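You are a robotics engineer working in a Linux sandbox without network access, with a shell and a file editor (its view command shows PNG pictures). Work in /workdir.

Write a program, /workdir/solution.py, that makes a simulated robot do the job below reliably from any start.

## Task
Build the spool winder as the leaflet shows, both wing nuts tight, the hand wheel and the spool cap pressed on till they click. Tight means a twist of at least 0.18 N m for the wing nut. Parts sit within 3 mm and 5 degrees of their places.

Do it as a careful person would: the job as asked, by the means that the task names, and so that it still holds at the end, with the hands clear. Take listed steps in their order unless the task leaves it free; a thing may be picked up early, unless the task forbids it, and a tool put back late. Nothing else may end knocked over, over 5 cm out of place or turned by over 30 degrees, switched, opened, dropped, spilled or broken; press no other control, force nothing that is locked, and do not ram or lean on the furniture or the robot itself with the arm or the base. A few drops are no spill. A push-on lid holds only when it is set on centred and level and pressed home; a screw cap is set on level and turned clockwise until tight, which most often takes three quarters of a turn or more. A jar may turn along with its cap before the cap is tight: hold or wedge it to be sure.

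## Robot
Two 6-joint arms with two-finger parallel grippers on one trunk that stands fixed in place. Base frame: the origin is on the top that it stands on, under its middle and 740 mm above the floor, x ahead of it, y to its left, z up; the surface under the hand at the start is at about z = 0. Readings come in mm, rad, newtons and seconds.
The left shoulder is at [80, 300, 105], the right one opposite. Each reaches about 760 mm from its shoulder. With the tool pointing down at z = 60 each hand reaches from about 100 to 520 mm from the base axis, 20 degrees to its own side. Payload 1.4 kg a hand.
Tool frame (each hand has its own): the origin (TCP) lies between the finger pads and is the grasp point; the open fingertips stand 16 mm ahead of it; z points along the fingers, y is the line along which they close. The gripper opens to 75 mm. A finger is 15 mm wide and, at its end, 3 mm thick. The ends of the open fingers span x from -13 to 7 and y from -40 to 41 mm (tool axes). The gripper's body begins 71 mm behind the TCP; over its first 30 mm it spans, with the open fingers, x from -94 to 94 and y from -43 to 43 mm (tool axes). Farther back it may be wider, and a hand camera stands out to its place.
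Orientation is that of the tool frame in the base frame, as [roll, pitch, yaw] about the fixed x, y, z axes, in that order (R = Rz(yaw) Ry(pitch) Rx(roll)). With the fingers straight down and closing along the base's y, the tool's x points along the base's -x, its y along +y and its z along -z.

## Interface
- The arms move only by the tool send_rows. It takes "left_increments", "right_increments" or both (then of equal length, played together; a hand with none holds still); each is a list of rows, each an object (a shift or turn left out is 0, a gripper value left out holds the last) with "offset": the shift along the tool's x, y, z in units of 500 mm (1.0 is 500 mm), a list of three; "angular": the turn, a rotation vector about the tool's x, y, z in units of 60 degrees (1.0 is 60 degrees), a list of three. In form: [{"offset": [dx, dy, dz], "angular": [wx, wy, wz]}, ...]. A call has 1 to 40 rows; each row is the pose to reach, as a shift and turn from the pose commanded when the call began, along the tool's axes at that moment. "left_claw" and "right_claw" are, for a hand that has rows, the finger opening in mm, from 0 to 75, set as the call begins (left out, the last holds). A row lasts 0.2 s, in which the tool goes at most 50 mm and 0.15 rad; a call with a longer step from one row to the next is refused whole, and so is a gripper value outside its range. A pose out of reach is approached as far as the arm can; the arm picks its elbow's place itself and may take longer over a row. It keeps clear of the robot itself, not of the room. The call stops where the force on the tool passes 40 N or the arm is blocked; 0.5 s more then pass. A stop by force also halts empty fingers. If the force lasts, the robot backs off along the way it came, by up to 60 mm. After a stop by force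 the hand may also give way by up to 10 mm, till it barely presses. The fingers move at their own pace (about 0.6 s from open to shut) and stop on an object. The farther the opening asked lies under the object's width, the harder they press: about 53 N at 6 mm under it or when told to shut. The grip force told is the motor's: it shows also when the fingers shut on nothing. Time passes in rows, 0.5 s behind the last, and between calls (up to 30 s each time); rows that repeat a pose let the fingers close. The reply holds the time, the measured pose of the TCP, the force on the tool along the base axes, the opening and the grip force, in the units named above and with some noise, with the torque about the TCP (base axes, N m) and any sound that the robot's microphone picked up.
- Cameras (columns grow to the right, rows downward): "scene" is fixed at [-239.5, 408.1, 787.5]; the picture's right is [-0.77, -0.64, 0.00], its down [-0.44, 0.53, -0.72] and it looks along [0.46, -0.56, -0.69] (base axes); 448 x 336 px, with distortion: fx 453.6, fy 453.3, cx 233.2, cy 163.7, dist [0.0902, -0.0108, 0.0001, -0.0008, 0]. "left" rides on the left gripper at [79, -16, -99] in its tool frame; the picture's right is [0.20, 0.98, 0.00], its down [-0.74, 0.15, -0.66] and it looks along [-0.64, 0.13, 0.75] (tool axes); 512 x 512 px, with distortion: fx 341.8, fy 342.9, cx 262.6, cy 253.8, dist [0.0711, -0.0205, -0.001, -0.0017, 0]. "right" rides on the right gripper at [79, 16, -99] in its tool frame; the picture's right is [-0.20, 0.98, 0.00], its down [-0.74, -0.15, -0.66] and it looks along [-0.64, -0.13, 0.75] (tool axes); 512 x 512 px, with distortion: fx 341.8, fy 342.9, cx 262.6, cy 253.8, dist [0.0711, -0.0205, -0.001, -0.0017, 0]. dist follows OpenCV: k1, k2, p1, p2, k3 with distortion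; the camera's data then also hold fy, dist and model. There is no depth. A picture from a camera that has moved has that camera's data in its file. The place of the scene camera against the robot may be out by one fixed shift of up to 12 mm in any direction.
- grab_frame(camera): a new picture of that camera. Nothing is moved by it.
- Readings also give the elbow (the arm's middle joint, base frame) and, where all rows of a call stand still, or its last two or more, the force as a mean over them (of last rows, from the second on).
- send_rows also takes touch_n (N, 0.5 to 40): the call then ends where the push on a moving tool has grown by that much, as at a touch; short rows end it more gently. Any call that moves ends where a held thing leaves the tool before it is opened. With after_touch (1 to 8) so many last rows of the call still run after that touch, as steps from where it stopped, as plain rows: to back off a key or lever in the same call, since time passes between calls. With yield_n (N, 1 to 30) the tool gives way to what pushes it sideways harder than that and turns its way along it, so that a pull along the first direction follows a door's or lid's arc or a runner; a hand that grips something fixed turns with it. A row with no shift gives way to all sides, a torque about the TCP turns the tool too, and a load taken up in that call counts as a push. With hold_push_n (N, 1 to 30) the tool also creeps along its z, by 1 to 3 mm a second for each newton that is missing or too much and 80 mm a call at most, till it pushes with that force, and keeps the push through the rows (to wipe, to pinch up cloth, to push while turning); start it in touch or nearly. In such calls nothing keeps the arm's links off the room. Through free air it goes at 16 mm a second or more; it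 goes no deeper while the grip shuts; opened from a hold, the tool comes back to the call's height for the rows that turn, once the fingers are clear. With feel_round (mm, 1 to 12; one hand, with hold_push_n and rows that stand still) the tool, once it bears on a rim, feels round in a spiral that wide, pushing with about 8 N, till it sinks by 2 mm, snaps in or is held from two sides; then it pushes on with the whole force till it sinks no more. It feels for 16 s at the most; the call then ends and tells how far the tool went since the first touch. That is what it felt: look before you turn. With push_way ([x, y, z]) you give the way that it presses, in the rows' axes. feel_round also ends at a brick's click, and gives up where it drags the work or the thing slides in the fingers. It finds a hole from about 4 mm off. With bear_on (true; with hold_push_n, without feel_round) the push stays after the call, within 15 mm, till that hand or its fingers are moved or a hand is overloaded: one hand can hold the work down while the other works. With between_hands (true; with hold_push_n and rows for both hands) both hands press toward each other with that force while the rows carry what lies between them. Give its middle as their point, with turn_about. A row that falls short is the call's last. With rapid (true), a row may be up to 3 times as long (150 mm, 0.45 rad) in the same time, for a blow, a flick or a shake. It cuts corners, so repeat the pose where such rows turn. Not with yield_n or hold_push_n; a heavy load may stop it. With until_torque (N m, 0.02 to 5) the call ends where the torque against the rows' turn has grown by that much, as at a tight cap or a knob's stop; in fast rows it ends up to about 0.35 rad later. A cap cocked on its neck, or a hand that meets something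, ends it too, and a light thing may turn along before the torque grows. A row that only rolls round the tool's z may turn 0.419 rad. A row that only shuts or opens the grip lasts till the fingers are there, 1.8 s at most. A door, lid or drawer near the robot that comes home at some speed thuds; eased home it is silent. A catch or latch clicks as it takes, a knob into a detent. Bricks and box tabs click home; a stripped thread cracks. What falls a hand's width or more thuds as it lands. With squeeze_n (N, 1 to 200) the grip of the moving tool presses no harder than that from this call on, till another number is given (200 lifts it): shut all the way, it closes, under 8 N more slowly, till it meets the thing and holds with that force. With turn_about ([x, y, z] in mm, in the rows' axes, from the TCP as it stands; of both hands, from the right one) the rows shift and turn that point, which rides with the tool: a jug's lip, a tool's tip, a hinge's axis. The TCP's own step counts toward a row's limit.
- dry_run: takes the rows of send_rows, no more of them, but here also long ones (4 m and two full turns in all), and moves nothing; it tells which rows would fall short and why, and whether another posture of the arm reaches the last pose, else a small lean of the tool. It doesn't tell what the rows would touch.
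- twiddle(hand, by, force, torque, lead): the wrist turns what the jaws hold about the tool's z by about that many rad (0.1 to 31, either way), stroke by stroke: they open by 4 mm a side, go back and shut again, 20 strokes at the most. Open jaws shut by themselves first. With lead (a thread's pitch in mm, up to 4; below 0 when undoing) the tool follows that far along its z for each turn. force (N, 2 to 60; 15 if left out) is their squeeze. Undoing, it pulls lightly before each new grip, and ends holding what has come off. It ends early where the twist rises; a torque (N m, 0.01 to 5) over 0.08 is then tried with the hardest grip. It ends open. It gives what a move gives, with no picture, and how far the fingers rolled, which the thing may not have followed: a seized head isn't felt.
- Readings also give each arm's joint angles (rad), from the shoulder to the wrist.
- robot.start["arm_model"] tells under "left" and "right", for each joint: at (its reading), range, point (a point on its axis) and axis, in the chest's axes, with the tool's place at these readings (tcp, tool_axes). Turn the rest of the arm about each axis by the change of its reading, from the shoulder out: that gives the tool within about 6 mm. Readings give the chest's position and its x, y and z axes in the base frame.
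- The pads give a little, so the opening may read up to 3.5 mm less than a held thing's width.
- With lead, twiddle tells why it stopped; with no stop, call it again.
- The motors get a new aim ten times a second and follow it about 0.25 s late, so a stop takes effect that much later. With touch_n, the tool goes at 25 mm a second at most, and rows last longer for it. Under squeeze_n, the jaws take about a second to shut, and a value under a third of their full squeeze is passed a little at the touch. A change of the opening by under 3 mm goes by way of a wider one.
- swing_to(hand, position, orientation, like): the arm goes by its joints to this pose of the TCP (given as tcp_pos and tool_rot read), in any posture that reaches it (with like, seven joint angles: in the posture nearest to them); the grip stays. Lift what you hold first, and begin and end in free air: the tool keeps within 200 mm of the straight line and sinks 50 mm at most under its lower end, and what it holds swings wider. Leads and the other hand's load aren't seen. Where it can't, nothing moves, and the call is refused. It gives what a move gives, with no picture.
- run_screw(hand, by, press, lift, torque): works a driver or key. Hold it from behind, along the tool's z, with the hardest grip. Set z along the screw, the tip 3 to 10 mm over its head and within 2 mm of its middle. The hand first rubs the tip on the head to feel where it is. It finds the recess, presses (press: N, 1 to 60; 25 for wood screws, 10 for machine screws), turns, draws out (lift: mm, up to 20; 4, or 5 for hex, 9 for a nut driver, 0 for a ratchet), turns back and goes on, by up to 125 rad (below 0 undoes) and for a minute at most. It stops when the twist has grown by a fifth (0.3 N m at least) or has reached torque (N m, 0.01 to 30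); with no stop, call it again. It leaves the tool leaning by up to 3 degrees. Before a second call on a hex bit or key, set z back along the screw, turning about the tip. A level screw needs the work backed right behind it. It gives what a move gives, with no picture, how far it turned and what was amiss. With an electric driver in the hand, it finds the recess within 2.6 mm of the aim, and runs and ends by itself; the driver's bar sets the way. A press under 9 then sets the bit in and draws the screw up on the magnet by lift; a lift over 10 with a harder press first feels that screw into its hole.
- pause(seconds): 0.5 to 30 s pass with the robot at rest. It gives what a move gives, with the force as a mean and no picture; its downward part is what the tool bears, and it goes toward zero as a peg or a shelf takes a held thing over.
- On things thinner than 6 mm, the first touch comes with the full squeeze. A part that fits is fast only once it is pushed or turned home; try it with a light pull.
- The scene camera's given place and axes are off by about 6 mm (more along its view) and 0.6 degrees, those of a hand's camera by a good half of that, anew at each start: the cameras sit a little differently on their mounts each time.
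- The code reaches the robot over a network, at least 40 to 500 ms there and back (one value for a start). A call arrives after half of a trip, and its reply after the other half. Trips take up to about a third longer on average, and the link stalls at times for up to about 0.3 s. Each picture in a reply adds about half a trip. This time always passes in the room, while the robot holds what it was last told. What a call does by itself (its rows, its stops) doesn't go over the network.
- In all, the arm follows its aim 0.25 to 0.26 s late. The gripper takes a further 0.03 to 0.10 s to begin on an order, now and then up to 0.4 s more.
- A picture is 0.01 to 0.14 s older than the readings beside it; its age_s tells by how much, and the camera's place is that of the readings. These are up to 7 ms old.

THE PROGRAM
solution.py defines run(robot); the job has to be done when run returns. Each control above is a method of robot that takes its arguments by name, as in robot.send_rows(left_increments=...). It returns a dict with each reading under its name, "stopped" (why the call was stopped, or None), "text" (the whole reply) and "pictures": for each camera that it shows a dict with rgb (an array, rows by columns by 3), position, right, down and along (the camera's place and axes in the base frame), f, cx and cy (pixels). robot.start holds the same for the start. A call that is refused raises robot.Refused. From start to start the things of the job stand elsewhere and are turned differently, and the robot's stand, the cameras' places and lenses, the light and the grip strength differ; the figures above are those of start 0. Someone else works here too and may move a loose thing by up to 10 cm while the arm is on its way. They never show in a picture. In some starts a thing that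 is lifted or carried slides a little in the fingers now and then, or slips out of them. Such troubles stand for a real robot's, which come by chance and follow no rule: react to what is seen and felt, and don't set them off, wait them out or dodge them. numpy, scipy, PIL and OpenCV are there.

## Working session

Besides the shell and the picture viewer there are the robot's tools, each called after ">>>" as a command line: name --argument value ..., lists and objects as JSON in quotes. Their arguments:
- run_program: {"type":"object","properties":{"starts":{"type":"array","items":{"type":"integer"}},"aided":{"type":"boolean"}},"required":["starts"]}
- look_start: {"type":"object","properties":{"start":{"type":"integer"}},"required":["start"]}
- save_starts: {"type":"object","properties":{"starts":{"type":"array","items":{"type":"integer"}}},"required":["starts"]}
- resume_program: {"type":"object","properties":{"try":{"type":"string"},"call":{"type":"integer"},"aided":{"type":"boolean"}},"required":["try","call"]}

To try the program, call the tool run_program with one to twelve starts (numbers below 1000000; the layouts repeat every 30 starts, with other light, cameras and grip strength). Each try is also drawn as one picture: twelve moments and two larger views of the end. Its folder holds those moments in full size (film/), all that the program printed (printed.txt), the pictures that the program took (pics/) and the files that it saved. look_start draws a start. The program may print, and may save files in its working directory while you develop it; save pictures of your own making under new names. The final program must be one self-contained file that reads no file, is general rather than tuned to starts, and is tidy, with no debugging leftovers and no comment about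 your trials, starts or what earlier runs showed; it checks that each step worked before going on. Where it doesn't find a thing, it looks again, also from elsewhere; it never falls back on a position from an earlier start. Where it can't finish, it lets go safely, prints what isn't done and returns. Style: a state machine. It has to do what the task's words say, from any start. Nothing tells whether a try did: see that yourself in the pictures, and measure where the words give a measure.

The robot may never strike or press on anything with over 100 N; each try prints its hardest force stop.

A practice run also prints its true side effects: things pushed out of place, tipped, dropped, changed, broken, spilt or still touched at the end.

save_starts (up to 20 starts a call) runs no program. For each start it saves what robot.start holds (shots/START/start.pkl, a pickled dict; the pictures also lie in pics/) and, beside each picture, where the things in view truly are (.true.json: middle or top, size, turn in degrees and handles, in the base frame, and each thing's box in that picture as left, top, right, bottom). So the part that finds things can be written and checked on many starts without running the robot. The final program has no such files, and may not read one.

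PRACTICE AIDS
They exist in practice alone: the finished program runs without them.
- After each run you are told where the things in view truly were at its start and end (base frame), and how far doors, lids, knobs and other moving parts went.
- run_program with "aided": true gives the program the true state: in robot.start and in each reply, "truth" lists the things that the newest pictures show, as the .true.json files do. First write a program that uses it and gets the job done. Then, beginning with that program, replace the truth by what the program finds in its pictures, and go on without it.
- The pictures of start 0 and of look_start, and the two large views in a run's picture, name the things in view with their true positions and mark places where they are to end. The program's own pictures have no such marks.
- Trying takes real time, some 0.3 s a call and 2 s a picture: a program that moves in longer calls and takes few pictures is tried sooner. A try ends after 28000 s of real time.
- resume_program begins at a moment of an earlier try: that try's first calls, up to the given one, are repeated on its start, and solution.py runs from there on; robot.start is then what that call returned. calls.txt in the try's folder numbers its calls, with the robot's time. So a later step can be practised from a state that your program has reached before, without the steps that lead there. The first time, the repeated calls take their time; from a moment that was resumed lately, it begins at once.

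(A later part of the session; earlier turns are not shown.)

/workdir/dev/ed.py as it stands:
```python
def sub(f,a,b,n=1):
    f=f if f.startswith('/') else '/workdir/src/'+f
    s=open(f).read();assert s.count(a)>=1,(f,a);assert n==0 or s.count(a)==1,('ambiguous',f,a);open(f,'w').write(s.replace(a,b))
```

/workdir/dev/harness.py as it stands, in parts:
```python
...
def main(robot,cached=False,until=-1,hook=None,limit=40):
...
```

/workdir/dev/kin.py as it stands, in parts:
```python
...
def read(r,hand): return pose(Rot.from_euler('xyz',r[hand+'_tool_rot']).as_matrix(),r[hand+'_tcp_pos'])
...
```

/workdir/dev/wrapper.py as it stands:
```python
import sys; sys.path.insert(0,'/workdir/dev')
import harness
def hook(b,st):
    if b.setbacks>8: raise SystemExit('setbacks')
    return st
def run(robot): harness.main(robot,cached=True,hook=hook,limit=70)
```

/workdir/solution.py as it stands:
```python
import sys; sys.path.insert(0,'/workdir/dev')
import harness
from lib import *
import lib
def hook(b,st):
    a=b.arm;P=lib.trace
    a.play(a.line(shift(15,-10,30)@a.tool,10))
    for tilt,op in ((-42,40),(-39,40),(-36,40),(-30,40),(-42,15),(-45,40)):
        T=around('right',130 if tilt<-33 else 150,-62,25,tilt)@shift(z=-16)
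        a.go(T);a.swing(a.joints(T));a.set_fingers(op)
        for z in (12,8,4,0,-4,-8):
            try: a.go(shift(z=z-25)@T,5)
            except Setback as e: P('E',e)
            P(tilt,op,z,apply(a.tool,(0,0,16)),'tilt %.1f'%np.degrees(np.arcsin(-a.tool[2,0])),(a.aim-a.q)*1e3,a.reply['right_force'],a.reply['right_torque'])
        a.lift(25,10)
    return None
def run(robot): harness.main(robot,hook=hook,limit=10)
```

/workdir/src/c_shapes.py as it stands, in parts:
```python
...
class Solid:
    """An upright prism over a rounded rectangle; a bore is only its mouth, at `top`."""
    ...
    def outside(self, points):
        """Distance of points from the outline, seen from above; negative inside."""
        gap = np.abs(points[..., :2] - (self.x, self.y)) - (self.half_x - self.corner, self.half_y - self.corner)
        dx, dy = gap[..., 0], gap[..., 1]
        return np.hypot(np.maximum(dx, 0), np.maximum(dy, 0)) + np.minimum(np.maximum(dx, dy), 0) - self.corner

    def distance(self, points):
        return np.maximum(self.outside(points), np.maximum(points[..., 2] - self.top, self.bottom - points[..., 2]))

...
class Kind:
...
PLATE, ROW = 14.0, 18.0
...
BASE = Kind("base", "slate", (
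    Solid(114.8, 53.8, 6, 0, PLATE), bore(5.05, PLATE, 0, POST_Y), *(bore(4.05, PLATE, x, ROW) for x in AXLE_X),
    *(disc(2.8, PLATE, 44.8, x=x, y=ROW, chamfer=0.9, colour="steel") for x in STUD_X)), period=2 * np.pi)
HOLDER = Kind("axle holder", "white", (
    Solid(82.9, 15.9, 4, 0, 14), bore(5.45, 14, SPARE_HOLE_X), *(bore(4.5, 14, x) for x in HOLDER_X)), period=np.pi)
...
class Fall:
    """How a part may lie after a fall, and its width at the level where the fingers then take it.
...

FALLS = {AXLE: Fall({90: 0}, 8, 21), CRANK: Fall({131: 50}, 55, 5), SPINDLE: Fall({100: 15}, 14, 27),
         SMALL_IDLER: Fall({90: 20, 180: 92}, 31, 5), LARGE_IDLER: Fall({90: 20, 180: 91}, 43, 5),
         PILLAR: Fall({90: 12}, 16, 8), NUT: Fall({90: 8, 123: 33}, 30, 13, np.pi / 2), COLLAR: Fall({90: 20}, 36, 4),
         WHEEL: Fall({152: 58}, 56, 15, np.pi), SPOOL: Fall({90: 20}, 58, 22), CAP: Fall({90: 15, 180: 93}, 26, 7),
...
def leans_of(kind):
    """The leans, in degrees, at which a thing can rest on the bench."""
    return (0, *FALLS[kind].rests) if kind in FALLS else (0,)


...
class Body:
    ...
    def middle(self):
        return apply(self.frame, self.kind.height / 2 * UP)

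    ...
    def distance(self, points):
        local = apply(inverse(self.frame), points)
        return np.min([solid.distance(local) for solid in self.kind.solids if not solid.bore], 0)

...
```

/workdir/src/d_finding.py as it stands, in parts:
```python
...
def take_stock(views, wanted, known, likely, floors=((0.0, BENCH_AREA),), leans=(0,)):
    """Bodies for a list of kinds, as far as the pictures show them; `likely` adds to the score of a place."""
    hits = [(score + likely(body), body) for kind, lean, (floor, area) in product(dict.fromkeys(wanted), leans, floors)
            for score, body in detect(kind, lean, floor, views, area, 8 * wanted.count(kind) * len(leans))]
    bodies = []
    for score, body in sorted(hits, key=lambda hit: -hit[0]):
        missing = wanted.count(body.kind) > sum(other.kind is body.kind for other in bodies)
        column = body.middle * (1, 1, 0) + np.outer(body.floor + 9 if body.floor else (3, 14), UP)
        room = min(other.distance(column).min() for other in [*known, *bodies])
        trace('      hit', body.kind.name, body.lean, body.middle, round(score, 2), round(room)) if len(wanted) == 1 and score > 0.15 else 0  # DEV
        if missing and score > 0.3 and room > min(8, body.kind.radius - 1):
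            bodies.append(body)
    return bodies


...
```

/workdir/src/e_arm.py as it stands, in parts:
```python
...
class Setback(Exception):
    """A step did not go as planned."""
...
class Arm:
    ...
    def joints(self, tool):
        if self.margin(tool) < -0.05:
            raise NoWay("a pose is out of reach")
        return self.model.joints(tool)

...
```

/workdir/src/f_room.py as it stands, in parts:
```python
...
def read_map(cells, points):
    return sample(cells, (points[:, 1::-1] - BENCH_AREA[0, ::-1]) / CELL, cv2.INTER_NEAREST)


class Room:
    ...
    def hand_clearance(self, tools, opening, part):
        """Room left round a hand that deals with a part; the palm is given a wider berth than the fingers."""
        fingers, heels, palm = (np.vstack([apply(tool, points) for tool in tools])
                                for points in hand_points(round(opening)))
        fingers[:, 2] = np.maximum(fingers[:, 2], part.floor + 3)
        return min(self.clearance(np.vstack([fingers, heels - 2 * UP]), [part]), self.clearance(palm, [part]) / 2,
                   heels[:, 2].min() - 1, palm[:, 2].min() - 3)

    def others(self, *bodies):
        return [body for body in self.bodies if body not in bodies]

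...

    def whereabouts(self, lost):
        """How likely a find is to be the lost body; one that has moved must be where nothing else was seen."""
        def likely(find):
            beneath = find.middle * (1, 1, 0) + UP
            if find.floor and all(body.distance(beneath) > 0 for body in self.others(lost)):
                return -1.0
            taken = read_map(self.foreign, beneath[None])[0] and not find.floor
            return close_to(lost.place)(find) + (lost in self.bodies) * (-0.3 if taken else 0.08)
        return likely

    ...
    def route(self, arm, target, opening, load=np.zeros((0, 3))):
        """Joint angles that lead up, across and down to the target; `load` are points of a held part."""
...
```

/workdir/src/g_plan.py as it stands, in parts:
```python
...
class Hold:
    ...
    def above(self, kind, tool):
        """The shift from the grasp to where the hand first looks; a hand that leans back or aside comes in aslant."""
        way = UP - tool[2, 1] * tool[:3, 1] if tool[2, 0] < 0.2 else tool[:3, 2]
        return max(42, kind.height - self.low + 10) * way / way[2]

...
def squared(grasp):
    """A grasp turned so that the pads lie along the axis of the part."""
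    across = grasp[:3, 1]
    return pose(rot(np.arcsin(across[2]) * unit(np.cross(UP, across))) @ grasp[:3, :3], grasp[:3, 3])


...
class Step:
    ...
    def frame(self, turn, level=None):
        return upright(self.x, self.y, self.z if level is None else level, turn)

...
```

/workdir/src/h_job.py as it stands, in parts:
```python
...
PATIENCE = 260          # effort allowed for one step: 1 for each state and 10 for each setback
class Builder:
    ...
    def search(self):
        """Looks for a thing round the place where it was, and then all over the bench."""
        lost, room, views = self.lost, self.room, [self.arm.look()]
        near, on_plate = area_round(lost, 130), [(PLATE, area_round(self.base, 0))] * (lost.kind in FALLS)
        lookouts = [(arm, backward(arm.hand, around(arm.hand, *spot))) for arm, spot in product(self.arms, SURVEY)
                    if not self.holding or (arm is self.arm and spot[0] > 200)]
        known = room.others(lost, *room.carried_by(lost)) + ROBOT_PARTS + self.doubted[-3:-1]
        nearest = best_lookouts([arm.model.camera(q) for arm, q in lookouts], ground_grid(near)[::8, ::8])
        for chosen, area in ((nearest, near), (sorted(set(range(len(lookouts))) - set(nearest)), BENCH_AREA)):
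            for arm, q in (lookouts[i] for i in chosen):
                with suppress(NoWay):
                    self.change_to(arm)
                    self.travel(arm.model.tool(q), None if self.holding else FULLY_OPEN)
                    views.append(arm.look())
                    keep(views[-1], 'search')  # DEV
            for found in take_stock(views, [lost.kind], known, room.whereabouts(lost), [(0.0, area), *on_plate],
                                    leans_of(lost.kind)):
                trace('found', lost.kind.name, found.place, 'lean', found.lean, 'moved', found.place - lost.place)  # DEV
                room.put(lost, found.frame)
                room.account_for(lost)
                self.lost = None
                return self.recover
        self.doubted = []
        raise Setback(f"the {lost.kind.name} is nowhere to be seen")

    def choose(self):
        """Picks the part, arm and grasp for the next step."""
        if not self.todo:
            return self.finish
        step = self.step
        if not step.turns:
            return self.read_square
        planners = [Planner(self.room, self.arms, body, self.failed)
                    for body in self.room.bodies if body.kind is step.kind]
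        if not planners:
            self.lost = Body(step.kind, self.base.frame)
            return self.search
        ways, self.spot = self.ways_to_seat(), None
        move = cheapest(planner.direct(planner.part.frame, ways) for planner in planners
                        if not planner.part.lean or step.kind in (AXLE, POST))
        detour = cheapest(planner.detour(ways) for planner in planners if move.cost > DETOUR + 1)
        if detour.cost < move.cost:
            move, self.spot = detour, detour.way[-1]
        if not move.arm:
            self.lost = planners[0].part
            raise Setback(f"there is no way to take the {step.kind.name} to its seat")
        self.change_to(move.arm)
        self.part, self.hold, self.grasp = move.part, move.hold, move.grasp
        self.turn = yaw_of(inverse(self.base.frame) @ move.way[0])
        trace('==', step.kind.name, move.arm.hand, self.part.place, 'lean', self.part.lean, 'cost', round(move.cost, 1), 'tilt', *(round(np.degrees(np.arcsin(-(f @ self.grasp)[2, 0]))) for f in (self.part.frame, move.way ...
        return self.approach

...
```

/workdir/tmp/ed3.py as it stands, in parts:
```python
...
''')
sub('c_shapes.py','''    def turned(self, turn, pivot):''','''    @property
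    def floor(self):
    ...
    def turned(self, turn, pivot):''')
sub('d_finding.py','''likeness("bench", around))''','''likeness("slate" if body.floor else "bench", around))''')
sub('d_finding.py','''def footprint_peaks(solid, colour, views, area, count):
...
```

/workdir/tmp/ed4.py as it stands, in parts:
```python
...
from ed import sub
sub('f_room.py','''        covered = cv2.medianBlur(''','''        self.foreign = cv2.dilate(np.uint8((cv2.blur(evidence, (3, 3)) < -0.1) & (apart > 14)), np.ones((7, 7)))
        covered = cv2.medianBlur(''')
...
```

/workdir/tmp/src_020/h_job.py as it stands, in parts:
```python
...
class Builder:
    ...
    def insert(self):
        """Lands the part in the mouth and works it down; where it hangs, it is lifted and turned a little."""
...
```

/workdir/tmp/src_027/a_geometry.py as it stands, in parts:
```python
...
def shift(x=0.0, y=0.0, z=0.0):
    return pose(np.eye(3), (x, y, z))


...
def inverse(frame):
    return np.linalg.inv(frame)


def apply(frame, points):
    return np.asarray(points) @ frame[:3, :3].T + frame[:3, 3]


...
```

```bash
cd /workdir && sed -n 330,640p src/h_job.py
```

```text
        above = shift(*self.hold.above(part.kind, before @ self.grasp)) @ before @ self.grasp
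        self.travel(above, self.hold.wide)
        self.failed.append(above)
        view = self.arm.look()
        for body in [other for other in room.bodies if part in room.carried_by(other)] + [part]:
            self.see_on_bench(view, body)
        change = inverse(before) @ part.frame
        if norm(change[:3, 3]) < 4 and norm(rotvec(change)) < 15 * DEG:
            return self.pick
        self.failed.pop()
        return self.choose

    def pick(self):
        """Takes the part, which the fingers centre and bring in line with their pads."""
        arm, part, target = self.arm, self.part, self.part.frame @ self.grasp
        arm.go(target, 12)
        off = arm.tool[:3, 3] - target[:3, 3]
        if off[2] > 3.5 or norm(off) > 7:
            raise Setback("the fingers came down on something")
        self.take_hold()
        trace('closed', arm.opening, 'off', off)  # DEV
        self.grasp = inverse(pose(squared(self.grasp)[:3, :3].T, apply(inverse(arm.tool), part.place) * (1, 0, 1)))
        self.origin, arm.clicked = part.frame, False
        self.room.bodies.remove(part)
        arm.lift(16, 5)
        return self.carry

    def carry(self):
        self.check_grip()
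        self.travel(self.over_seat(self.step.mouth + HOVER) if self.spot is None
                    else shift(z=HOVER) @ self.spot @ self.grasp)
        self.check_grip()
        return self.align if self.spot is None else self.set_down

    def set_down(self):
        """Puts the part on the bench, from where it can be taken with a better grasp."""
        arm = self.arm
        self.see_in_hand(arm.look())
        arm.go(shift(z=-0.7) @ self.spot @ self.grasp, 5)
        trace('set down', (arm.tool @ inverse(self.grasp))[:3, 3] - self.spot[:3, 3], arm.reply[arm.hand + '_force'])  # DEV
        self.room.put(self.part, self.spot)
        self.lost, self.misses = self.part if self.spot[2, 2] < 0.999 else None, 0
        self.let_go()
        return self.search if self.lost else self.choose

    # ------------------------------------------------------------ fitting

    def align(self):
        """Brings the part just over the mouth of its seat, with both in the picture."""
        arm, part = self.arm, self.part
        view = arm.look()
        self.see_in_hand(view)
        self.see_base(view, part)
        # After repeated misses the aim wanders round the place that the pictures give.
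        aside = rz(2.4 * self.misses) @ (0.6 * np.sqrt(max(self.misses - 1, 0)), 0, 0)
        _, _, rates = self.landing()
        arm.go(shift(*aside + rates[:, 1] * GAP / rates[2, 1]) @ self.over_seat(self.step.mouth), 6)
        lag = np.zeros(6)
        for attempt in range(6):
            self.check_grip()
            self.see_base(arm.look(), part)
            miss, gap, rates = self.landing()
            trace('   miss', miss, 'gap', round(gap, 2))  # DEV
            if norm(miss - aside) < 0.5 + 0.08 * attempt:
                break
            lag += arm.aim - arm.q
            q = np.where(WRIST, arm.q + lag / (attempt + 1.7), arm.aim)
            q[3:5] -= np.linalg.solve(rates[:2, 3:5], (miss - aside)[:2])
            arm.play(arm.shake(q, WRIST))
        return self.land

    def land(self):
        """Lowers the part into the mouth by the shoulder alone, so that the other joints stay stuck."""
        arm = self.arm
        _, gap, rates = self.landing()
        landed = arm.aim.copy()
        landed[1] = arm.q[1] + FRICTION_LAG[1] - (gap + 4) / rates[2, 1]
        arm.play(np.linspace(arm.aim, landed, 8)[2:])
        trace('landed', round(self.height() - self.step.mouth, 2), arm.reply[arm.hand + '_force'])  # DEV
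        self.check_grip()
        return self.start_thread if self.step.kind is NUT else self.work_down

    def work_down(self):
        """Works the part down to its seat; where it hangs, it is lifted and turned a little."""
        arm, step = self.arm, self.step
        for nudge in (1, -2, 1.5, 0):
            self.sink()
            if arm.clicked and step.clicks or self.height() < (step.mouth - 3 if step.clicks else step.z + SEATED):
                return self.press
            if not nudge or (self.height() > step.mouth - 2 and step.kind is not WHEEL):
                break
            level = self.height() + 3
            self.turn += nudge * step.nudge
            trace('   nudge', nudge)  # DEV
            arm.play(arm.line(shift(z=3) @ arm.tool))
            arm.go(self.over_seat(level))
        view = arm.look()
        self.check_grip()
        self.see_base(view, self.part)
        self.misses += 1
        if self.height() > step.mouth - 2:
            self.see_in_hand(view, step.mouth)
        elif self.see_on_seat(view, step.z, PROUD)[0] < step.z + SEATED:
            return self.press
        elif self.misses % 2 == 0 and self.height() < min(step.mouth - 4, step.z + PROUD - 1):
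            return self.press
        raise Setback(f"the {step.kind.name} does not go down")

    def press(self):
        """Pushes the part home: lightly, or harder and harder till it clicks."""
        arm, step = self.arm, self.step
        self.pending = self.revisit
        for force in (8, 12, 16, 20, 24) if step.clicks else (4,):
            arm.play(arm.shake(arm.bearing_down(arm.joints(self.over_seat(self.height())), force), 0.7, 5))
            trace('   pressed', force, self.on_base()[:3, 3] - step.frame(0)[:3, 3], arm.reply[arm.hand + '_force'], arm.clicked)  # DEV
            if arm.clicked:
                break
        self.ease_off(force)
        return self.release

    def release(self):
        self.turn = yaw_of(self.on_base())
        self.let_go()
        return self.verify

    def revisit(self):
        self.travel(self.over_seat(self.step.z + 35 + 12 * self.unseen), self.hold.wide)
        return self.verify

    def verify(self):
        """Ticks the step off if the part is clearly seen on its seat; else takes hold of it again."""
        step = self.step
        self.level, share = self.find_on_seat(step.z, PROUD)
        proud = self.level > step.z + (1.0 if step.clicks and not self.arm.clicked else SEEN_SEATED)
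        trace('VERIFY', step.kind.name, round(self.level - step.z, 2))  # DEV
        if proud or (share < 0.55 and not self.felt_on_seat):
            if step.kind is NUT:
                return self.straddle
            self.arm.set_fingers(self.hold.loose)
            self.arm.go(self.over_seat(self.level), 10)
            self.take_hold()
            self.pending = None
            return self.work_down
        self.base.kind = joined(self.base.kind, step.kind, step.frame(self.turn))
        self.base.frame = upright(*self.base.place[:2], 0, yaw_of(self.base.frame))
        self.todo.pop(0)
        self.effort, self.misses, self.failed, self.doubted, self.pending = 0, 0, [], [], None
        self.setbacks = 0  # DEV
        return self.choose

    # ------------------------------------------------------------ wing nuts

    def start_thread(self):
        """Gives the nut its first stroke, and lets go if it is seen to sit on its stud both before and after."""
        arm, step, first = self.arm, self.step, self.turn + BACK_TURN
        arm.play(arm.shake(arm.bearing_down(arm.q, 3), 0.7))
        if self.on_stud(step.mouth - 0.4):
            self.level, self.pending = step.z + THREAD, self.straddle
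            self.screw_to(first - FIRST_STROKE, 3.5)
            self.ease_off(3)
            if self.on_stud(step.mouth - 0.75):
                self.turn = yaw_of(self.on_base())
                self.let_go()
                return self.straddle
            self.screw_to(first, 0)
        self.pending, self.misses = None, self.misses + 1
        raise Setback("the wing nut is beside its stud")

    def straddle(self):
        """Brings the open fingers down round the nut, in a posture that suits the strokes."""
        arms = sorted(self.arms, key=lambda arm: arm is not self.arm)
        move = Planner(self.room, arms, self.part, self.failed).winding(self.base.frame @ self.step.frame(0))
        if not move.arm:
            raise Setback("there is no room to turn the wing nut")
        self.change_to(move.arm)
        self.failed.append(move.way[0] @ move.grasp)
        start, self.stroke_end = (yaw_of(inverse(self.base.frame) @ move.way[i]) for i in (0, -1))
        self.grasp, self.stroke_length, self.free_twists = move.grasp, (start - self.stroke_end) % (2 * np.pi), [0.05]
        self.shift_grasp(np.ceil((self.stroke_end + 0.06 - self.turn) / self.stroke_length))
        trace('straddle', move.arm.hand, round(move.cost, 1), 'tilt', round(np.degrees(np.arcsin(-self.grasp[2, 0]))), round(self.turn / DEG), round(self.stroke_end / DEG), 'length', round(self.stroke_length / DEG))  # DEV
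        self.travel(self.over_seat(self.level + 25), PAST_WINGS)
        self.see_base(self.arm.look(), self.part)
        self.arm.go(self.over_seat(self.level + 0.5), 10)
        return self.regrip

    def regrip(self):
        """Looks whether the nut is as far down as reckoned, and takes hold of it again."""
        seen, _ = self.find_on_seat(self.level, 2)
        trace('regrip seen %.2f reckoned %.2f' % (seen - self.step.z, self.level - self.step.z), self.on_base()[:3, 3] - (self.step.x, self.step.y, self.level))  # DEV
        self.level = max(np.clip(self.level, seen - 2, seen + 1.2), self.step.z)
        if norm(self.on_base()[:3, 3] - (self.step.x, self.step.y, self.level)) > 1.8:
            self.arm.go(self.over_seat(self.level + 0.5))
        self.take_hold()
        return self.wind

    def wind(self):
        """Turns the nut briskly, to the end of the stroke or till it is half a turn from its seat."""
        free = 2 * np.pi * ((self.level - self.step.z) / PITCH - 0.5)
        if free > 0.3:
            self.screw_to(max(self.turn - free, self.stroke_end), 2.5)
            self.free_twists.append(self.arm.twist)
            trace('   wound', self.on_base()[:3, 3] - self.step.frame(0)[:3, 3], self.arm.twist)  # DEV
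        return self.tighten if self.turn > self.stroke_end else self.reach_back

    def tighten(self):
        """Turns on by small steps, bearing down so that the base stays put, till the nut holds back."""
        arm, force, twists = self.arm, HOLD_DOWN, [0.0]
        arm.play([arm.bearing_down(arm.q, share * force) for share in (0.25, 0.5, 0.75, 1)])
        while self.turn > self.stroke_end and np.mean(twists[-2:]) < TIGHT:
            self.screw_to(max(self.turn - (4 if twists[-1] > 0.12 else 9) * DEG, self.stroke_end), force)
            twists.append(arm.twist - np.median(self.free_twists))
        trace('   tighten to %.0f' % (self.turn / DEG), 'level %.2f' % (self.level - self.step.z), np.array(twists[1:]))  # DEV
        self.ease_off(force)
        if np.mean(twists[-2:]) < TIGHT:
            return self.reach_back
        self.pending = self.revisit
        return self.release

    def reach_back(self):
        """Opens past the wings and goes back for the next stroke."""
        arm = self.arm
        arm.set_fingers(PAST_WINGS)
        self.holding, back = False, self.stroke(self.turn, self.turn + self.stroke_length, lift=3)
        self.shift_grasp(1)
        arm.play(back + arm.shake(arm.joints(self.over_seat(self.level + 0.5)), rows=6))
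        return self.regrip

    # ------------------------------------------------------------ setbacks and the end

    def recover(self):
        """Gets the hand into the open after a setback and decides where to go on."""
        if self.room is None:
            return self.survey
        arm = self.arm
        if self.holding and self.pending:
            self.holding, self.turn = False, yaw_of(self.on_base())
        if self.holding and not self.has_part():
            self.note_fall()
        if arm.tool[2, 3] < TRAVEL_LEVEL:
            with suppress(NoWay):
                arm.play([arm.q])
            if self.part and not self.holding:
                self.let_go()
            arm.lift(45, 4)
        self.rise()
        if self.pending and self.unseen >= 3:
            self.pending, self.lost = None, self.part
            self.room.put(self.part, self.part.frame)
        if self.lost:
            return self.search
        return self.pending or (self.try_again if self.holding else self.choose)

    def note_fall(self):
        """Guesses where a part that slipped has got to: on to its seat, back into the holder, or on the bench."""
        part, way = self.part, (self.arm.tool - self.origin)[:3, 3] * (1, 1, 0)
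        self.holding = False
        if norm(self.on_base()[:2, 3] - (self.step.x, self.step.y)) < 6:
            self.pending = self.revisit
            return
        self.room.put(part, self.origin)
        if part.kind is not AXLE or norm(way) > 25:
            part.frame, self.lost = shift(*0.8 * way) @ self.origin, part

    def try_again(self):
        """Takes the held part to its seat once more, unless that keeps failing."""
        planner = Planner(self.room, self.arms, self.part, self.failed)
        move = planner.carrying(self.arm, self.grasp, self.ways_to_seat())
        if self.spot is not None or not move.arm or self.misses >= MISSES:
            return self.put_aside
        self.turn = yaw_of(inverse(self.base.frame) @ move.way[0])
        return self.carry

    def put_aside(self):
        """Chooses a place on the bench for the held part, so that its step can begin afresh."""
        planner = Planner(self.room, self.arms, self.part, self.failed)
        move = planner.carrying(self.arm, self.grasp, sum(planner.spots(0, self.arm.tool[:3, 3])[:20], []))
        if move.arm:
            self.spot, self.todo[0] = move.way[-1], LEAFLET[-len(self.todo)]
        return self.carry

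    def give_up(self):
        """Puts down what the hand still holds, and ends."""
        with suppress(*self.troubles):
            self.recover()
            if self.holding:
                self.put_aside()
                if self.carry() == self.set_down:
                    self.set_down()
        return self.finish()

    def finish(self):
        if self.room:
            with suppress(*self.troubles):
                self.park()
        print("Not done: " + ", ".join(step.kind.name for step in self.todo) if self.todo else "The winder is built.")


def run(robot):
    builder = Builder(robot)
    state = builder.survey
    while state:
        state = builder.advance(state)
```

```bash
cd /workdir && cp dev/wrapper.py solution.py && cat tmp/q9.py && cat tmp/i1.py && cat dev/lib.py && ls tmp/*.pkl && ls runs | tail -50
```

```text
import sys;sys.path.insert(0,'dev')
from harness import *
import lib
lib.trace=print
def builder(f):
    name,n,d=pickle.load(open(glob.glob(f)[0],'rb'))
    b=Builder.__new__(Builder);b.arms=[Arm.__new__(Arm) for _ in 'lr'];restore(b,d);return b
if __name__=='__main__':
  for run,cp,n0,n1 in (('027_start13','*recover_c173*',173,199),('027_start3','*recover_c314*',314,337)):
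    b=builder(f'runs/{run}/cp_{cp}');room=b.room;lost=b.part;room.put(lost,lost.frame)
    K=kept(run);V=[k[0] for k in K if n0<k[4]<=n1];print(len(V),[k[4] for k in K if n0<k[4]<=n1+20])
    t=time.time()
    F=take_stock(V,[lost.kind],room.others(lost)+ROBOT_PARTS,room.whereabouts(lost),[(0.,area_round(lost,130)),(PLATE,area_round(b.base,0))],leans_of(lost.kind))
    print(time.time()-t,[(f.middle,f.lean) for f in F])
    if F:
        for flip in (0,1):
            room.put(lost,F[0].turned(np.pi*flip,F[0].middle).frame);P=Planner(room,b.arms,lost)
            t=time.time();print(P.direct(lost.frame,b.ways_to_seat()).cost,P.detour(b.ways_to_seat()).cost,time.time()-t)
import sys; sys.path.insert(0,'dev')
from lib import *
import harness
class FA(Arm):
    def __init__(s,h,m): s.hand=h;s.model=m;s.q=m.joints(around(h,*PARKED))
def say(m): return f'{m.arm.hand[0]}{np.degrees(np.arcsin(-m.grasp[2,0])):.0f}/{m.cost:.1f}'
def trav(room,m):
    a=m.arm
    try:
        T=shift(z=42)@m.part.frame@m.grasp;room.route(a,T,m.hold.wide);a.q=a.joints(shift(z=-26)@T);room.route(a,m.way[0]@m.grasp,m.hold.width,apply(inverse(m.grasp),m.part.kind.skin));a.q=a.joints(m.way[0]@m.grasp);room.route(a,around(a.hand,*PARKED),m.hold.loose);return ''
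    except Setback as e: return f'[{e}]'
def plan(room,M,thr=4):
    B=room.bodies;arms=[FA(h,M[h]) for h in M];base=next(b for b in B if b.kind is BASE);O=''
    for s in LEAFLET:
        ways=[[base.frame@f for f in s.way(w)] for w in s.turns or np.random.rand()*1.57+np.array((0,1.57,3.14,4.71))];P=[Planner(room,arms,b) for b in B if b.kind is s.kind];o=f' {s.kind.name.split()[-1][:3]}:'
        if not P: O+=o+'MISSING';continue
        m=cheapest(p.direct(p.part.frame,ways) for p in P)
        if not m.arm:
            m=cheapest(p.detour(ways) for p in P)
            if m.arm: o+='F'+say(m)+trav(room,m)+f'{m.way[-1][:2,3]}>';m.part.frame=m.way[-1];m=Planner(room,arms,m.part).direct(m.part.frame,ways)
        if m.arm: o+=say(m)+trav(room,m)
        else: o+=f'NONE{P[0].part.place[:2].round()}'
        p=m.part or P[0].part;B.remove(p);c=m.cost
        if s.kind is NUT: w=Planner(room,sorted(arms,key=lambda a:a is not m.arm),p).winding(base.frame@s.frame(0));o+='W'+(say(w) if w.arm else 'NONE');c=max(c,w.cost-2)
        if c>thr or '[' in o: O+=o
        base.kind=joined(base.kind,s.kind,s.frame(0))
    return O
def draw(room):
    im=cv2.applyColorMap((np.sqrt(room.heights[...,1]/270)*255).astype('u1'),cv2.COLORMAP_TURBO)[...,::-1].copy();im[room.open_bench]=(70,60,40)
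    for b in room.bodies+ROBOT_PARTS: cv2.polylines(im,[((apply(b.frame,b.kind.solids[0].outline()[0])[:,:2]-BENCH_AREA[0])/CELL)[:,::-1].astype('i4')],True,(255,255,255))
    return im[::-1,::-1]
if __name__=='__main__':
  ims=[]
  for st in map(int,sys.argv[1:]):
    V,M,T=load(st)
    B=[Body(harness.KINDS[n],f) for n,f in pickle.load(open(f'tmp/B{st}.pkl','rb'))];B+=axles_in(next(b for b in B if b.kind is HOLDER),V)
    room=Room(V,B);t2=time.process_time()
    pickle.dump(room,open(f'tmp/R{st}.pkl','wb'));ims.append(draw(room));o=plan(room,M)
    print(st,'%.0fs'%(time.process_time()-t2),o,flush=True)
  save(tile(ims,3),'a'+sys.argv[1])
import os,glob,pickle,time,sys
os.environ.setdefault('OPENBLAS_NUM_THREADS','1')
for _f in sorted(glob.glob('/workdir/src/*.py')): exec(compile(open(_f).read(),_f,'exec'))
np.set_printoptions(precision=2,suppress=True,linewidth=190)
def pics(d): return [l for l in pickle.load(open(f'/workdir/runs/{d}/log.pkl','rb')) if l['kind']=='pic']
def toview(l): return View(l['pic'],l['hand'],read_joints(l['r'],l['hand']),l['r'][l['hand']+'_gripper_width'])
def tile(ims,n):
    ims=list(ims);ims+= [np.zeros_like(ims[0])]*(-len(ims)%n)
    return np.vstack([np.hstack(ims[i:i+n]) for i in range(0,len(ims),n)])
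def save(im,n='a'): cv2.imwrite(f'/workdir/tmp/{n}.png',im[...,::-1] if im.ndim==3 else im)
def truth(L):
    th={}
    for l in L:
        for t in l.get('truth') or []: th[(t['name'],tuple(t.get('centre',t.get('top'))))]=t
    return list(th.values())
def crop(v,centre,r,n=256,pts=(),text=None,flip=False):
    c=v.project(np.array(centre,float)) if len(centre)==3 else np.array(centre,float);k=n/2/r
    im=cv2.warpAffine(np.clip(v.colours()*230,0,255).astype('u1'),np.array([[1/k,0,c[0]-r],[0,1/k,c[1]-r]]),(n,n),flags=cv2.INTER_CUBIC|cv2.WARP_INVERSE_MAP)
    for P,col in zip(pts,[(0,255,0),(255,0,255),(0,255,255),(255,0,0)]):
        for u in (P-c+r)*k:
            if np.abs(u).max()<3000: cv2.circle(im,tuple(np.round(u*8).astype(int)),6,col,-1,cv2.LINE_AA,3)
    if flip: im=np.ascontiguousarray(im[::-1,::-1])
    if text: cv2.putText(im,text,(2,12),0,.42,(0,0,0),3,cv2.LINE_AA);cv2.putText(im,text,(2,12),0,.42,(255,255,255),1,cv2.LINE_AA)
    return im
def load(st): return pickle.load(open(f'/workdir/tmp/S{st}.pkl','rb'))
TN={'winder base':BASE,'axle holder':HOLDER,'steel axle':AXLE,'crank gear':CRANK,'small idler gear':SMALL_IDLER,'large idler gear':LARGE_IDLER,'spindle gear':SPINDLE,'winder pillar':PILLAR,'winder bridge':BRIDGE,'wing nut':NUT,'spool collar':COLLAR,'hand wheel':WHEEL,'empty sample spool':SPOOL,'spool cap':CAP,'guide post':POST,'guide roller':ROLLER}
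def tbodies(T,A=np.eye(4)): return [Body(TN[t['name']],A@upright(*t['centre'][:2],t['foot_top_z'][0],t['yaw']*DEG)) for t in T if t['name'] in TN]
def overlay(v,b,n=256,others=(),text=None,r=None,more=()):
    pts=[]
    for bb in (b,*more):
        P,_=bb.edges(v.eye);pts.append(v.project(P[visible(v,P,bb,[o for o in others if o is not bb])]))
    c=apply(b.frame,b.kind.height/2*UP)
    return crop(v,c,r or max(b.kind.radius,b.kind.height/2.4)*1.35*342/norm(v.eye-c),n,pts,text)
def kept(run):
    o=[]
    for f in sorted(glob.glob(f'/workdir/runs/{run}/k/*.pkl')):
        v,tag,step,B,n,*tr=pickle.load(open(f,'rb'));v.truth=tr[0] if tr else [];v.rgb=cv2.imdecode(v.rgb,-1);v.clear=cv2.imdecode(v.clear,-1)
        for b in B: b.kind=next((k for k in TN.values() if k.name==b.kind.name and k is not BASE),b.kind)
        o.append((v,tag,step,B,n))
    return o
def trace(*a): pass
def keep(*a): pass
def keep_survey(*a): pass
def surveyed(run):
    V,M=pickle.load(open(f'/workdir/runs/{run}/survey.pkl','rb'))
    for v in V: v.rgb=cv2.imdecode(v.rgb,-1);v.clear=cv2.imdecode(v.clear,-1)
    return V,M
tmp/AL.pkl
tmp/B0.pkl
tmp/B1.pkl
tmp/B10.pkl
tmp/B11.pkl
tmp/B12.pkl
tmp/B13.pkl
tmp/B14.pkl
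tmp/B16.pkl
tmp/B18.pkl
tmp/B19.pkl
tmp/B2.pkl
tmp/B20.pkl
tmp/B21.pkl
tmp/B22.pkl
tmp/B23.pkl
tmp/B26.pkl
tmp/B28.pkl
tmp/B3.pkl
tmp/B4.pkl
tmp/B5.pkl
tmp/B6.pkl
tmp/B7.pkl
tmp/B8.pkl
tmp/B9.pkl
tmp/C0.pkl
tmp/C1.pkl
tmp/C10.pkl
tmp/C11.pkl
tmp/C2.pkl
tmp/C3.pkl
tmp/C4.pkl
tmp/C5.pkl
tmp/C6.pkl
tmp/C7.pkl
tmp/C8.pkl
tmp/C9.pkl
tmp/C_007.pkl
tmp/D0.pkl
tmp/D1.pkl
tmp/D10.pkl
tmp/D11.pkl
tmp/D2.pkl
tmp/D3.pkl
tmp/D4.pkl
tmp/D5.pkl
tmp/D6.pkl
tmp/D7.pkl
tmp/D8.pkl
tmp/D9.pkl
tmp/F0.pkl
tmp/F10.pkl
tmp/F11.pkl
tmp/F2.pkl
tmp/F3.pkl
tmp/F5.pkl
tmp/F7.pkl
tmp/F8.pkl
tmp/F9.pkl
tmp/M0.pkl
tmp/M1.pkl
tmp/M10.pkl
tmp/M11.pkl
tmp/M2.pkl
tmp/M3.pkl
tmp/M4.pkl
tmp/M5.pkl
tmp/M6.pkl
tmp/M7.pkl
tmp/M8.pkl
tmp/M9.pkl
tmp/MM.pkl
tmp/R0.pkl
tmp/R1.pkl
tmp/R10.pkl
tmp/R11.pkl
tmp/R12.pkl
tmp/R13.pkl
tmp/R14.pkl
tmp/R16.pkl
tmp/R18.pkl
tmp/R19.pkl
tmp/R2.pkl
tmp/R20.pkl
tmp/R21.pkl
tmp/R22.pkl
tmp/R23.pkl
tmp/R26.pkl
tmp/R28.pkl
tmp/R3.pkl
tmp/R4.pkl
tmp/R5.pkl
tmp/R6.pkl
tmp/R7.pkl
tmp/R8.pkl
tmp/R9.pkl
tmp/S0.pkl
tmp/S1.pkl
tmp/S10.pkl
tmp/S11.pkl
tmp/S12.pkl
tmp/S13.pkl
tmp/S14.pkl
tmp/S16.pkl
tmp/S18.pkl
tmp/S19.pkl
tmp/S2.pkl
tmp/S20.pkl
tmp/S21.pkl
tmp/S22.pkl
tmp/S23.pkl
tmp/S26.pkl
tmp/S28.pkl
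tmp/S3.pkl
tmp/S4.pkl
tmp/S5.pkl
tmp/S6.pkl
tmp/S7.pkl
tmp/S8.pkl
tmp/S9.pkl
tmp/XX.pkl
tmp/b2.pkl
tmp/fing.pkl
tmp/layouts.pkl
tmp/lim.pkl
tmp/mast.pkl
tmp/models.pkl
tmp/p1_0.pkl
tmp/p1_7.pkl
021_start1
021_start2
022_start0
022_start1
022_start11
022_start2
022_start3
022_start5
022_start7
022_start8
023_start0
023_start1
023_start2
023_start3
023_start4
024_start0
024_start1
024_start10
024_start11
024_start2
024_start3
024_start4
024_start5
024_start6
024_start7
024_start8
024_start9
025_start0
025_start1
025_start2
025_start3
025_start4
025_start5
026_start1
026_start3
027_start10
027_start11
027_start12
027_start13
027_start15
027_start17
027_start19
027_start20
027_start23
027_start3
027_start4
027_start6
028_start6
029_start6
030_start6
```

```bash
cd /workdir && cat > tmp/e.py <<'EOF'
import sys;sys.path.insert(0,'dev')
from ed import sub
sub('f_room.py','''    def whereabouts(self, lost):
        """How likely a find is to be the lost body; one that has moved must be where nothing else was seen."""
        def likely(find):
            beneath = find.middle * (1, 1, 0) + UP
            if find.floor and all(body.distance(beneath) > 0 for body in self.others(lost)):
                return -1.0
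            taken = read_map(self.foreign, beneath[None])[0] and not find.floor
''','''    def whereabouts(self, lost, base):
        """How likely a find is to be the lost body; one that has moved must be where nothing else was seen."""
        def likely(find):
            if find.floor:
                local = apply(inverse(base.frame), find.middle)
                return -1.0 if BASE.solids[0].outside(local) > -4 else -0.2 * (LETTERING.outside(local) < 3)
            taken = read_map(self.foreign, find.middle[None])[0]
''')
sub('c_shapes.py','''HOLDER = Kind("axle holder"''','''LETTERING = Solid(34, 3.5, 0, PLATE, PLATE, -65, -40.5)
HOLDER = Kind("axle holder"''')
sub('f_room.py','heels[:, 2].min() - 1,','heels[:, 2].min() + 1.5,')
sub('c_shapes.py','AXLE: Fall({90: 0}, 8, 21)','AXLE: Fall({90: 0}, 8, 25)')
sub('c_shapes.py','{90: 8, 123: 33}','{90: 8, 123: 37}')
sub('d_finding.py','len(wanted) == 1 and score > 0.15','len(wanted) == 1 and score > 0.3')
sub('h_job.py','''            for found in take_stock(views, [lost.kind], known, room.whereabouts(lost), [(0.0, area), *on_plate],
                                    leans_of(lost.kind)):''','''            for found in take_stock(views, [lost.kind], known, room.whereabouts(lost, self.base),
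                                    [(0.0, area), *on_plate], leans_of(lost.kind)):''')
sub('h_job.py','''        self.doubted = []
        raise Setback(f"the {lost.kind.name} is nowhere''','''        self.doubted = []
        self.effort += PATIENCE / 4
        raise Setback(f"the {lost.kind.name} is nowhere''')
sub('h_job.py','''            self.lost = planners[0].part
''','''            self.lost = planners[0].part
            self.doubted.append(replace(self.lost))
''')
sub('/workdir/tmp/i1.py','''T=shift(z=42)@m.part.frame@m.grasp;room.route(a,T,m.hold.wide);a.q=a.joints(shift(z=-26)@T);room.route(a,m.way[0]@m.grasp,m.hold.width,apply(inverse(m.grasp),m.part.kind.skin));a.q=a.joints(m.way[0]@m.grasp);''','''T=m.part.frame@m.grasp;room.route(a,shift(*m.hold.above(m.part.kind,T))@T,m.hold.wide);a.q=a.joints(shift(z=16)@T);g=squared(m.grasp);room.route(a,m.way[0]@g,m.hold.width,apply(inverse(g),m.part.kind.skin));a.q=a.joints(m.way[0]@g);''')
EOF
python3 tmp/e.py && (timeout 560 python3 tmp/i1.py 0 1 2 3 4 5 6 7 8 9 10 11 > tmp/o1.txt 2>&1 & timeout 560 python3 tmp/q9.py; wait; cat tmp/o1.txt)
```

```text
4 [184, 189, 193, 197, 202, 206, 210, 214, 218]
0 23s  idl:l18/4.1 pil:l40/18.8 nut:Fl26/7.2[450.   0.]>r18/0.4Wr10/2.9
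1 20s 
2 18s  nut:Fl10/6.4[350. -50.]>r10/0.2Wr10/2.9
3 20s  nut:Fl46/10.1[ 200. -150.]>r10/0.1Wr10/2.9
4 17s  nut:r26/13.4Wr10/2.9 cap:r40/18.9
5 20s  pil:l26/14.5
6 31s  cap:Fr-17/19.5[ 200. -450.]>r10/0.4
7 28s  bri:r-17/10.0 nut:Fl10/13.8[200.   0.]>r-10/7.3Wr-10/27.5
8 17s  nut:l33/16.9Wr10/4.7
9 27s  axl:r-10/5.8 gea:l33/14.7 pil:r40/17.9 bri:r-0/7.5 nut:r33/14.7Wr10/2.9
10 18s  cap:r-17/16.0
11 21s  pos:r-10/7.4Traceback (most recent call last):
  File "/workdir/tmp/q9.py", line 13, in <module>
    F=take_stock(V,[lost.kind],room.others(lost)+ROBOT_PARTS,room.whereabouts(lost),[(0.,area_round(lost,130)),(PLATE,area_round(b.base,0))],leans_of(lost.kind))
                                                             ~~~~~~~~~~~~~~~~^^^^^^
TypeError: Room.whereabouts() missing 1 required positional argument: 'base'
```

```bash
cd /workdir && sed -i 's/room.whereabouts(lost)/room.whereabouts(lost,b.base)/' tmp/q9.py && (timeout 560 python3 tmp/i1.py 12 13 14 16 18 19 20 21 22 23 26 28 > tmp/o1.txt 2>&1 & timeout 560 python3 tmp/q9.py; wait; cat tmp/o1.txt)
```

```text
4 [184, 189, 193, 197, 202, 206, 210, 214, 218]
      hit axle 90 [152.75 -71.05  17.9 ] 0.43 9
14.868618249893188 [(array([152.75, -71.05,  17.9 ]), 90)]
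20.415792980138594 3.9764759577932796 5.9020984172821045
27.256440249368424 5.813262175604985 4.482161283493042
4 [324, 328, 332, 336, 341, 345, 349, 353, 357]
67.17158269882202 []
12 22s  pos:r-10/4.1
13 17s  cap:r40/19.0
14 18s 
16 20s  nut:r-10/6.2Wr10/2.9
18 19s 
19 27s  nut:Fl10/6.5[200.  50.]>r18/0.5Wr18/8.1
20 17s  pil:MISSING nut:r46/20.7Wr10/3.7 cap:r-17/21.1
21 16s 
22 17s  idl:r-10/4.8 spo:r40/16.7
23 18s  nut:r26/14.1Wr10/2.9 pos:r-10/5.2
26 20s  col:r33/15.2
28 19s  pil:l-24/26.3 nut:l33/34.9Wr10/4.7 col:r26/14.0
```

```bash
cd /workdir && cat > solution.py <<'EOF'
import sys; sys.path.insert(0,'/workdir/dev')
import harness
first=[1]
def hook(b,st):
    if first:
        first.pop();b.failed=[];b.effort=0;b.setbacks=0;b.doubted=[]
    if b.setbacks>5: raise SystemExit('setbacks')
    return st
def run(robot): harness.main(robot,cached=True,hook=hook,limit=20,until=2)
EOF
ls runs/027_start6/ | tail -20; ls runs/027_start13/
```

```text
cp_16_choose_c764_t1676.0.pkl
cp_16_choose_c792_t1712.5.pkl
cp_16_choose_c799_t1727.5.pkl
cp_16_recover_c614_t1443.5.pkl
cp_16_recover_c642_t1487.6.pkl
cp_16_recover_c650_t1509.4.pkl
cp_16_recover_c670_t1543.2.pkl
cp_16_recover_c676_t1549.4.pkl
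cp_16_recover_c696_t1578.9.pkl
cp_16_recover_c718_t1611.6.pkl
cp_16_recover_c753_t1662.6.pkl
cp_16_recover_c773_t1696.8.pkl
cp_16_recover_c809_t1750.0.pkl
film
film.png
k
out.txt
pics
printed.txt
solution.py
calls.txt
cp_00_align_c78_t119.2.pkl
cp_00_choose_c70_t69.8.pkl
cp_01_align_c99_t155.2.pkl
cp_01_choose_c88_t134.8.pkl
cp_02_align_c117_t191.2.pkl
cp_02_choose_c109_t170.9.pkl
cp_03_choose_c137_t224.9.pkl
cp_03_recover_c145_t245.2.pkl
cp_03_recover_c155_t260.0.pkl
cp_03_recover_c164_t274.1.pkl
cp_03_recover_c173_t288.3.pkl
cp_03_recover_c319_t573.6.pkl
cp_03_recover_c461_t857.9.pkl
cp_03_recover_c603_t1141.9.pkl
cp_03_recover_c745_t1425.2.pkl
cp_03_recover_c887_t1709.0.pkl
film
film.png
k
out.txt
pics
printed.txt
solution.py
survey.pkl
```

>>> resume_program --try "027_start6" --call 650 --aided true

```text
start 6: the program ran to its end; ended at 1617 s after 57 calls; force stops 0; side effects: none; picture: runs/031_start6/film.png
truly, at the start (base frame, mm): winder base middle [341.0, -338.0, 23.0], turned -84.0 degrees; crank gear middle [338.0, -87.0, 18.0], turned 67.0 degrees; small idler gear middle [238.0, -191.0, 8.0], turned 14.0 degrees; large idler gear middle [190.0, -38.0, 8.0], turned 93.0 degrees; spindle gear middle [417.0, -118.0, 33.0], turned -17.0 degrees; winder pillar middle [333.0, 35.0, 8.0], turned 4.0 degrees; winder bridge middle [474.0, -380.0, 4.0], turned -87.0 degrees; spool collar middle [475.0, -610.0, 4.0], turned 31.0 degrees; empty sample spool middle [91.0, -466.0, 13.0], turned 62.0 degrees; guide post middle [373.0, -672.0, 32.0], turned 91.0 degrees; guide roller middle [211.0, -355.0, 7.0], turned 47.0 degrees; wing nut middle [467.0, -185.0, 8.0], turned -90.0 degrees; wing nut middle [358.0, -9.0, 8.0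], turned -57.0 degrees; hand wheel middle [390.0, -600.0, 21.0], turned -137.0 degrees; spool cap middle [122.0, -361.0, 7.0], turned 79.0 degrees; control board middle [363.0, 350.0, 31.0], turned -90.0 degrees
truly, at the end (base frame, mm): winder base middle [342.0, -338.0, 23.0], turned -85.0 degrees; steel axle middle [361.0, -355.0, 21.0], turned -55.0 degrees; steel axle middle [358.0, -321.0, 21.0], turned -47.0 degrees; crank gear middle [355.0, -281.0, 32.0], turned 29.0 degrees; small idler gear middle [358.0, -321.0, 22.0], turned -78.0 degrees; large idler gear middle [361.0, -355.0, 22.0], turned -29.0 degrees; winder pillar middle [368.0, -437.0, 22.0], turned -152.0 degrees; winder bridge middle [360.0, -337.0, 34.0], turned -85.0 degrees; empty sample spool middle [364.0, -388.0, 59.0], turned 157.0 degrees; guide post middle [373.0, -672.0, 32.0], turned 91.0 degrees; wing nut middle [351.0, -237.0, 46.0], turned -148.0 degrees; wing nut middle [368.0, -437.0, 46.0], turned 171.0 degrees; hand wheel middle [355.0, -281.0, 61.0], turned -150.0 degrees; spool cap middle [364.0, -389.0, 79.0], turned 69.0 degrees; axis driver middle [260.0, 500.0, 11.0], turned -82.0 degrees; extruder driver middle [255.0, 555.0, 11.0], turned 82.0 degrees
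left 2
```

```bash
cd /workdir && grep -v 'base \[\|miss\|sunk' runs/031_start6/out.txt | cut -c1-150 | head -40; sed -i 's/until=2/until=15/' solution.py
```

```text
 650  1509 resumed /workdir/runs/030_start6/cp_16_recover_c650_t1509.4.pkl 0.0
 661  1522 == spool cap right [ 124.14 -363.49   -0.  ] lean 0 cost 15.7 tilt -17 -17 turn 25 FERRY [ 200. -450.]
 668  1543 seen spool cap [-1.55  1.43  0.  ] turn 0.0 0.95
 672  1550 closed 25.1 off [0.15 0.54 0.38]
 680  1561    in hand [-0.41 -0.17  0.05] [-0.   -0.01  0.  ] 0.63
 680  1561       TRUE [  43.95 -171.95  -61.8 ] yaw 105.0 tilt 12 | mine [  46.12 -170.5   -59.04]
 681  1565 set down [-0.43  0.47  2.01] [-0.7, 0.7, 1.9]
 683  1568 == spool cap right [ 200. -450.    0.] lean 0 cost 0.4 tilt 10 10 turn 75 
 687  1576 seen spool cap [ 0.59  1.87 -0.  ] turn 0.0 0.97
 690  1582 closed 24.4 off [-0.28 -0.46  0.66]
 693  1588    in hand [ 0.83 -0.09 -0.19] [ 0.01  0.28 -0.  ] 0.88
 693  1588       TRUE [-0.27 -0.44 22.2 ] yaw 155.0 tilt 0 | mine [-0.78  0.56 20.94]
 700  1604 landed -5.18 [-0.6, -1.0, -0.3]
 702  1608    pressed 8 [-0.51  0.35 -0.74] [-0.2, -0.1, 6.7] False
 703  1610   !! send_rows None ['heard: snap']
 703  1610    pressed 12 [-0.21 -0.17 -2.41] [0.6, -1.2, 11.1] True
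 707  1616    on seat [-0.01  0.    0.45] 0.93
 707  1616       TRUE [ 0.72 -0.53  0.2 ] yaw 154.0 tilt 0 | mine [-0.01  0.    0.45]
 707  1616 VERIFY spool cap 0.45
 707  1616 END todo 2 cpu 15 wall 159
```

>>> resume_program --try "027_start13" --call 173 --aided true

```text
start 13: the program ran to its end; ended at 563 s after 108 calls; force stops 0; side effects: none; picture: runs/032_start13/film.png
truly, at the start (base frame, mm): winder base middle [237.0, -24.0, 23.0], turned -166.0 degrees; steel axle middle [242.0, -179.0, 21.0], turned -87.0 degrees; steel axle middle [243.0, -211.0, 21.0], turned -87.0 degrees; steel axle middle [245.0, -243.0, 21.0], turned -87.0 degrees; steel axle middle [247.0, -275.0, 21.0], turned -87.0 degrees; crank gear middle [362.0, 118.0, 18.0], turned -72.0 degrees; small idler gear middle [427.0, 211.0, 8.0], turned -30.0 degrees; spindle gear middle [126.0, 182.0, 33.0], turned 89.0 degrees; winder pillar middle [392.0, 326.0, 8.0], turned -116.0 degrees; winder pillar middle [453.0, 16.0, 8.0], turned 2.0 degrees; winder bridge middle [408.0, -59.0, 4.0], turned 91.0 degrees; spool collar middle [114.0, -164.0, 4.0], turned -135.0 degrees; empty sample spool middle [436.0, -340.0, 13.0], turned 152.0 degrees; guide post middle [475.0, -101.0, 32.0], turned 145.0 degrees; guide roller middle [298.0, -306.0, 7.0], turned 109.0 degrees; wing nut middle [273.0, 130.0, 8.0], turned -21.0 degrees
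truly, at the end (base frame, mm): winder base middle [237.0, -24.0, 23.0], turned -166.0 degrees; steel axle middle [295.0, -28.0, 21.0], turned -61.0 degrees; steel axle middle [256.0, -38.0, 21.0], turned -62.0 degrees; steel axle middle [223.0, -46.0, 21.0], turned -31.0 degrees; steel axle middle [190.0, -54.0, 21.0], turned -107.0 degrees; crank gear middle [362.0, 118.0, 18.0], turned -72.0 degrees; small idler gear middle [427.0, 211.0, 8.0], turned -30.0 degrees; large idler gear middle [293.0, 206.0, 8.0], turned 103.0 degrees; winder pillar middle [392.0, 326.0, 8.0], turned -116.0 degrees; winder pillar middle [453.0, 16.0, 8.0], turned 2.0 degrees; winder bridge middle [408.0, -59.0, 4.0], turned 91.0 degrees; spool collar middle [114.0, -164.0, 4.0], turned -135.0 degrees; empty sample spool middle [436.0, -340.0, 13.0], turned 152.0 degrees; guide post middle [475.0, -101.0, 32.0], turned 145.0 degrees; guide roller middle [298.0, -306.0, 7.0], turned 109.0 degrees; wing nut middle [273.0, 130.0, 8.0], turned -21.0 degrees
approach: the axle is not where it was
work_down: the axle does not go down
left 15
```

```bash
cd /workdir && cp dev/wrapper.py solution.py && sed -i 's/limit=70/limit=80/' solution.py && cat > dev/build.py <<'EOF'
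import glob,re,sys
s=''.join(open(f).read().strip('\n')+'\n\n\n' for f in sorted(glob.glob('/workdir/src/*.py')))
s=''.join(l for l in s.splitlines(True) if not l.rstrip().endswith('# DEV')).rstrip('\n')+'\n'
out=sys.argv[1] if len(sys.argv)>1 else '/workdir/solution.py'
open(out,'w').write(s);compile(s,out,'exec')
for i,l in enumerate(s.splitlines(),1):
    if len(l)>120 or re.search(r'\b(trace|keep|keep_survey)\(',l): print(i,len(l),l)
print(len(s.splitlines()),'lines')
EOF
python3 dev/build.py tmp/built.py; rm -rf tmp/src_033; cp -r src tmp/src_033
```

```text
1253 124                                   for change, size in ((cv2.MORPH_DILATE, 9), (cv2.MORPH_DILATE, 3), (cv2.MORPH_ERODE, 5))])
1460 121            *(Step(kind, x, ROW, PLATE, AXLE_TOP) for kind, x in zip((CRANK, SMALL_IDLER, LARGE_IDLER, SPINDLE), AXLE_X)),
2193 lines
```

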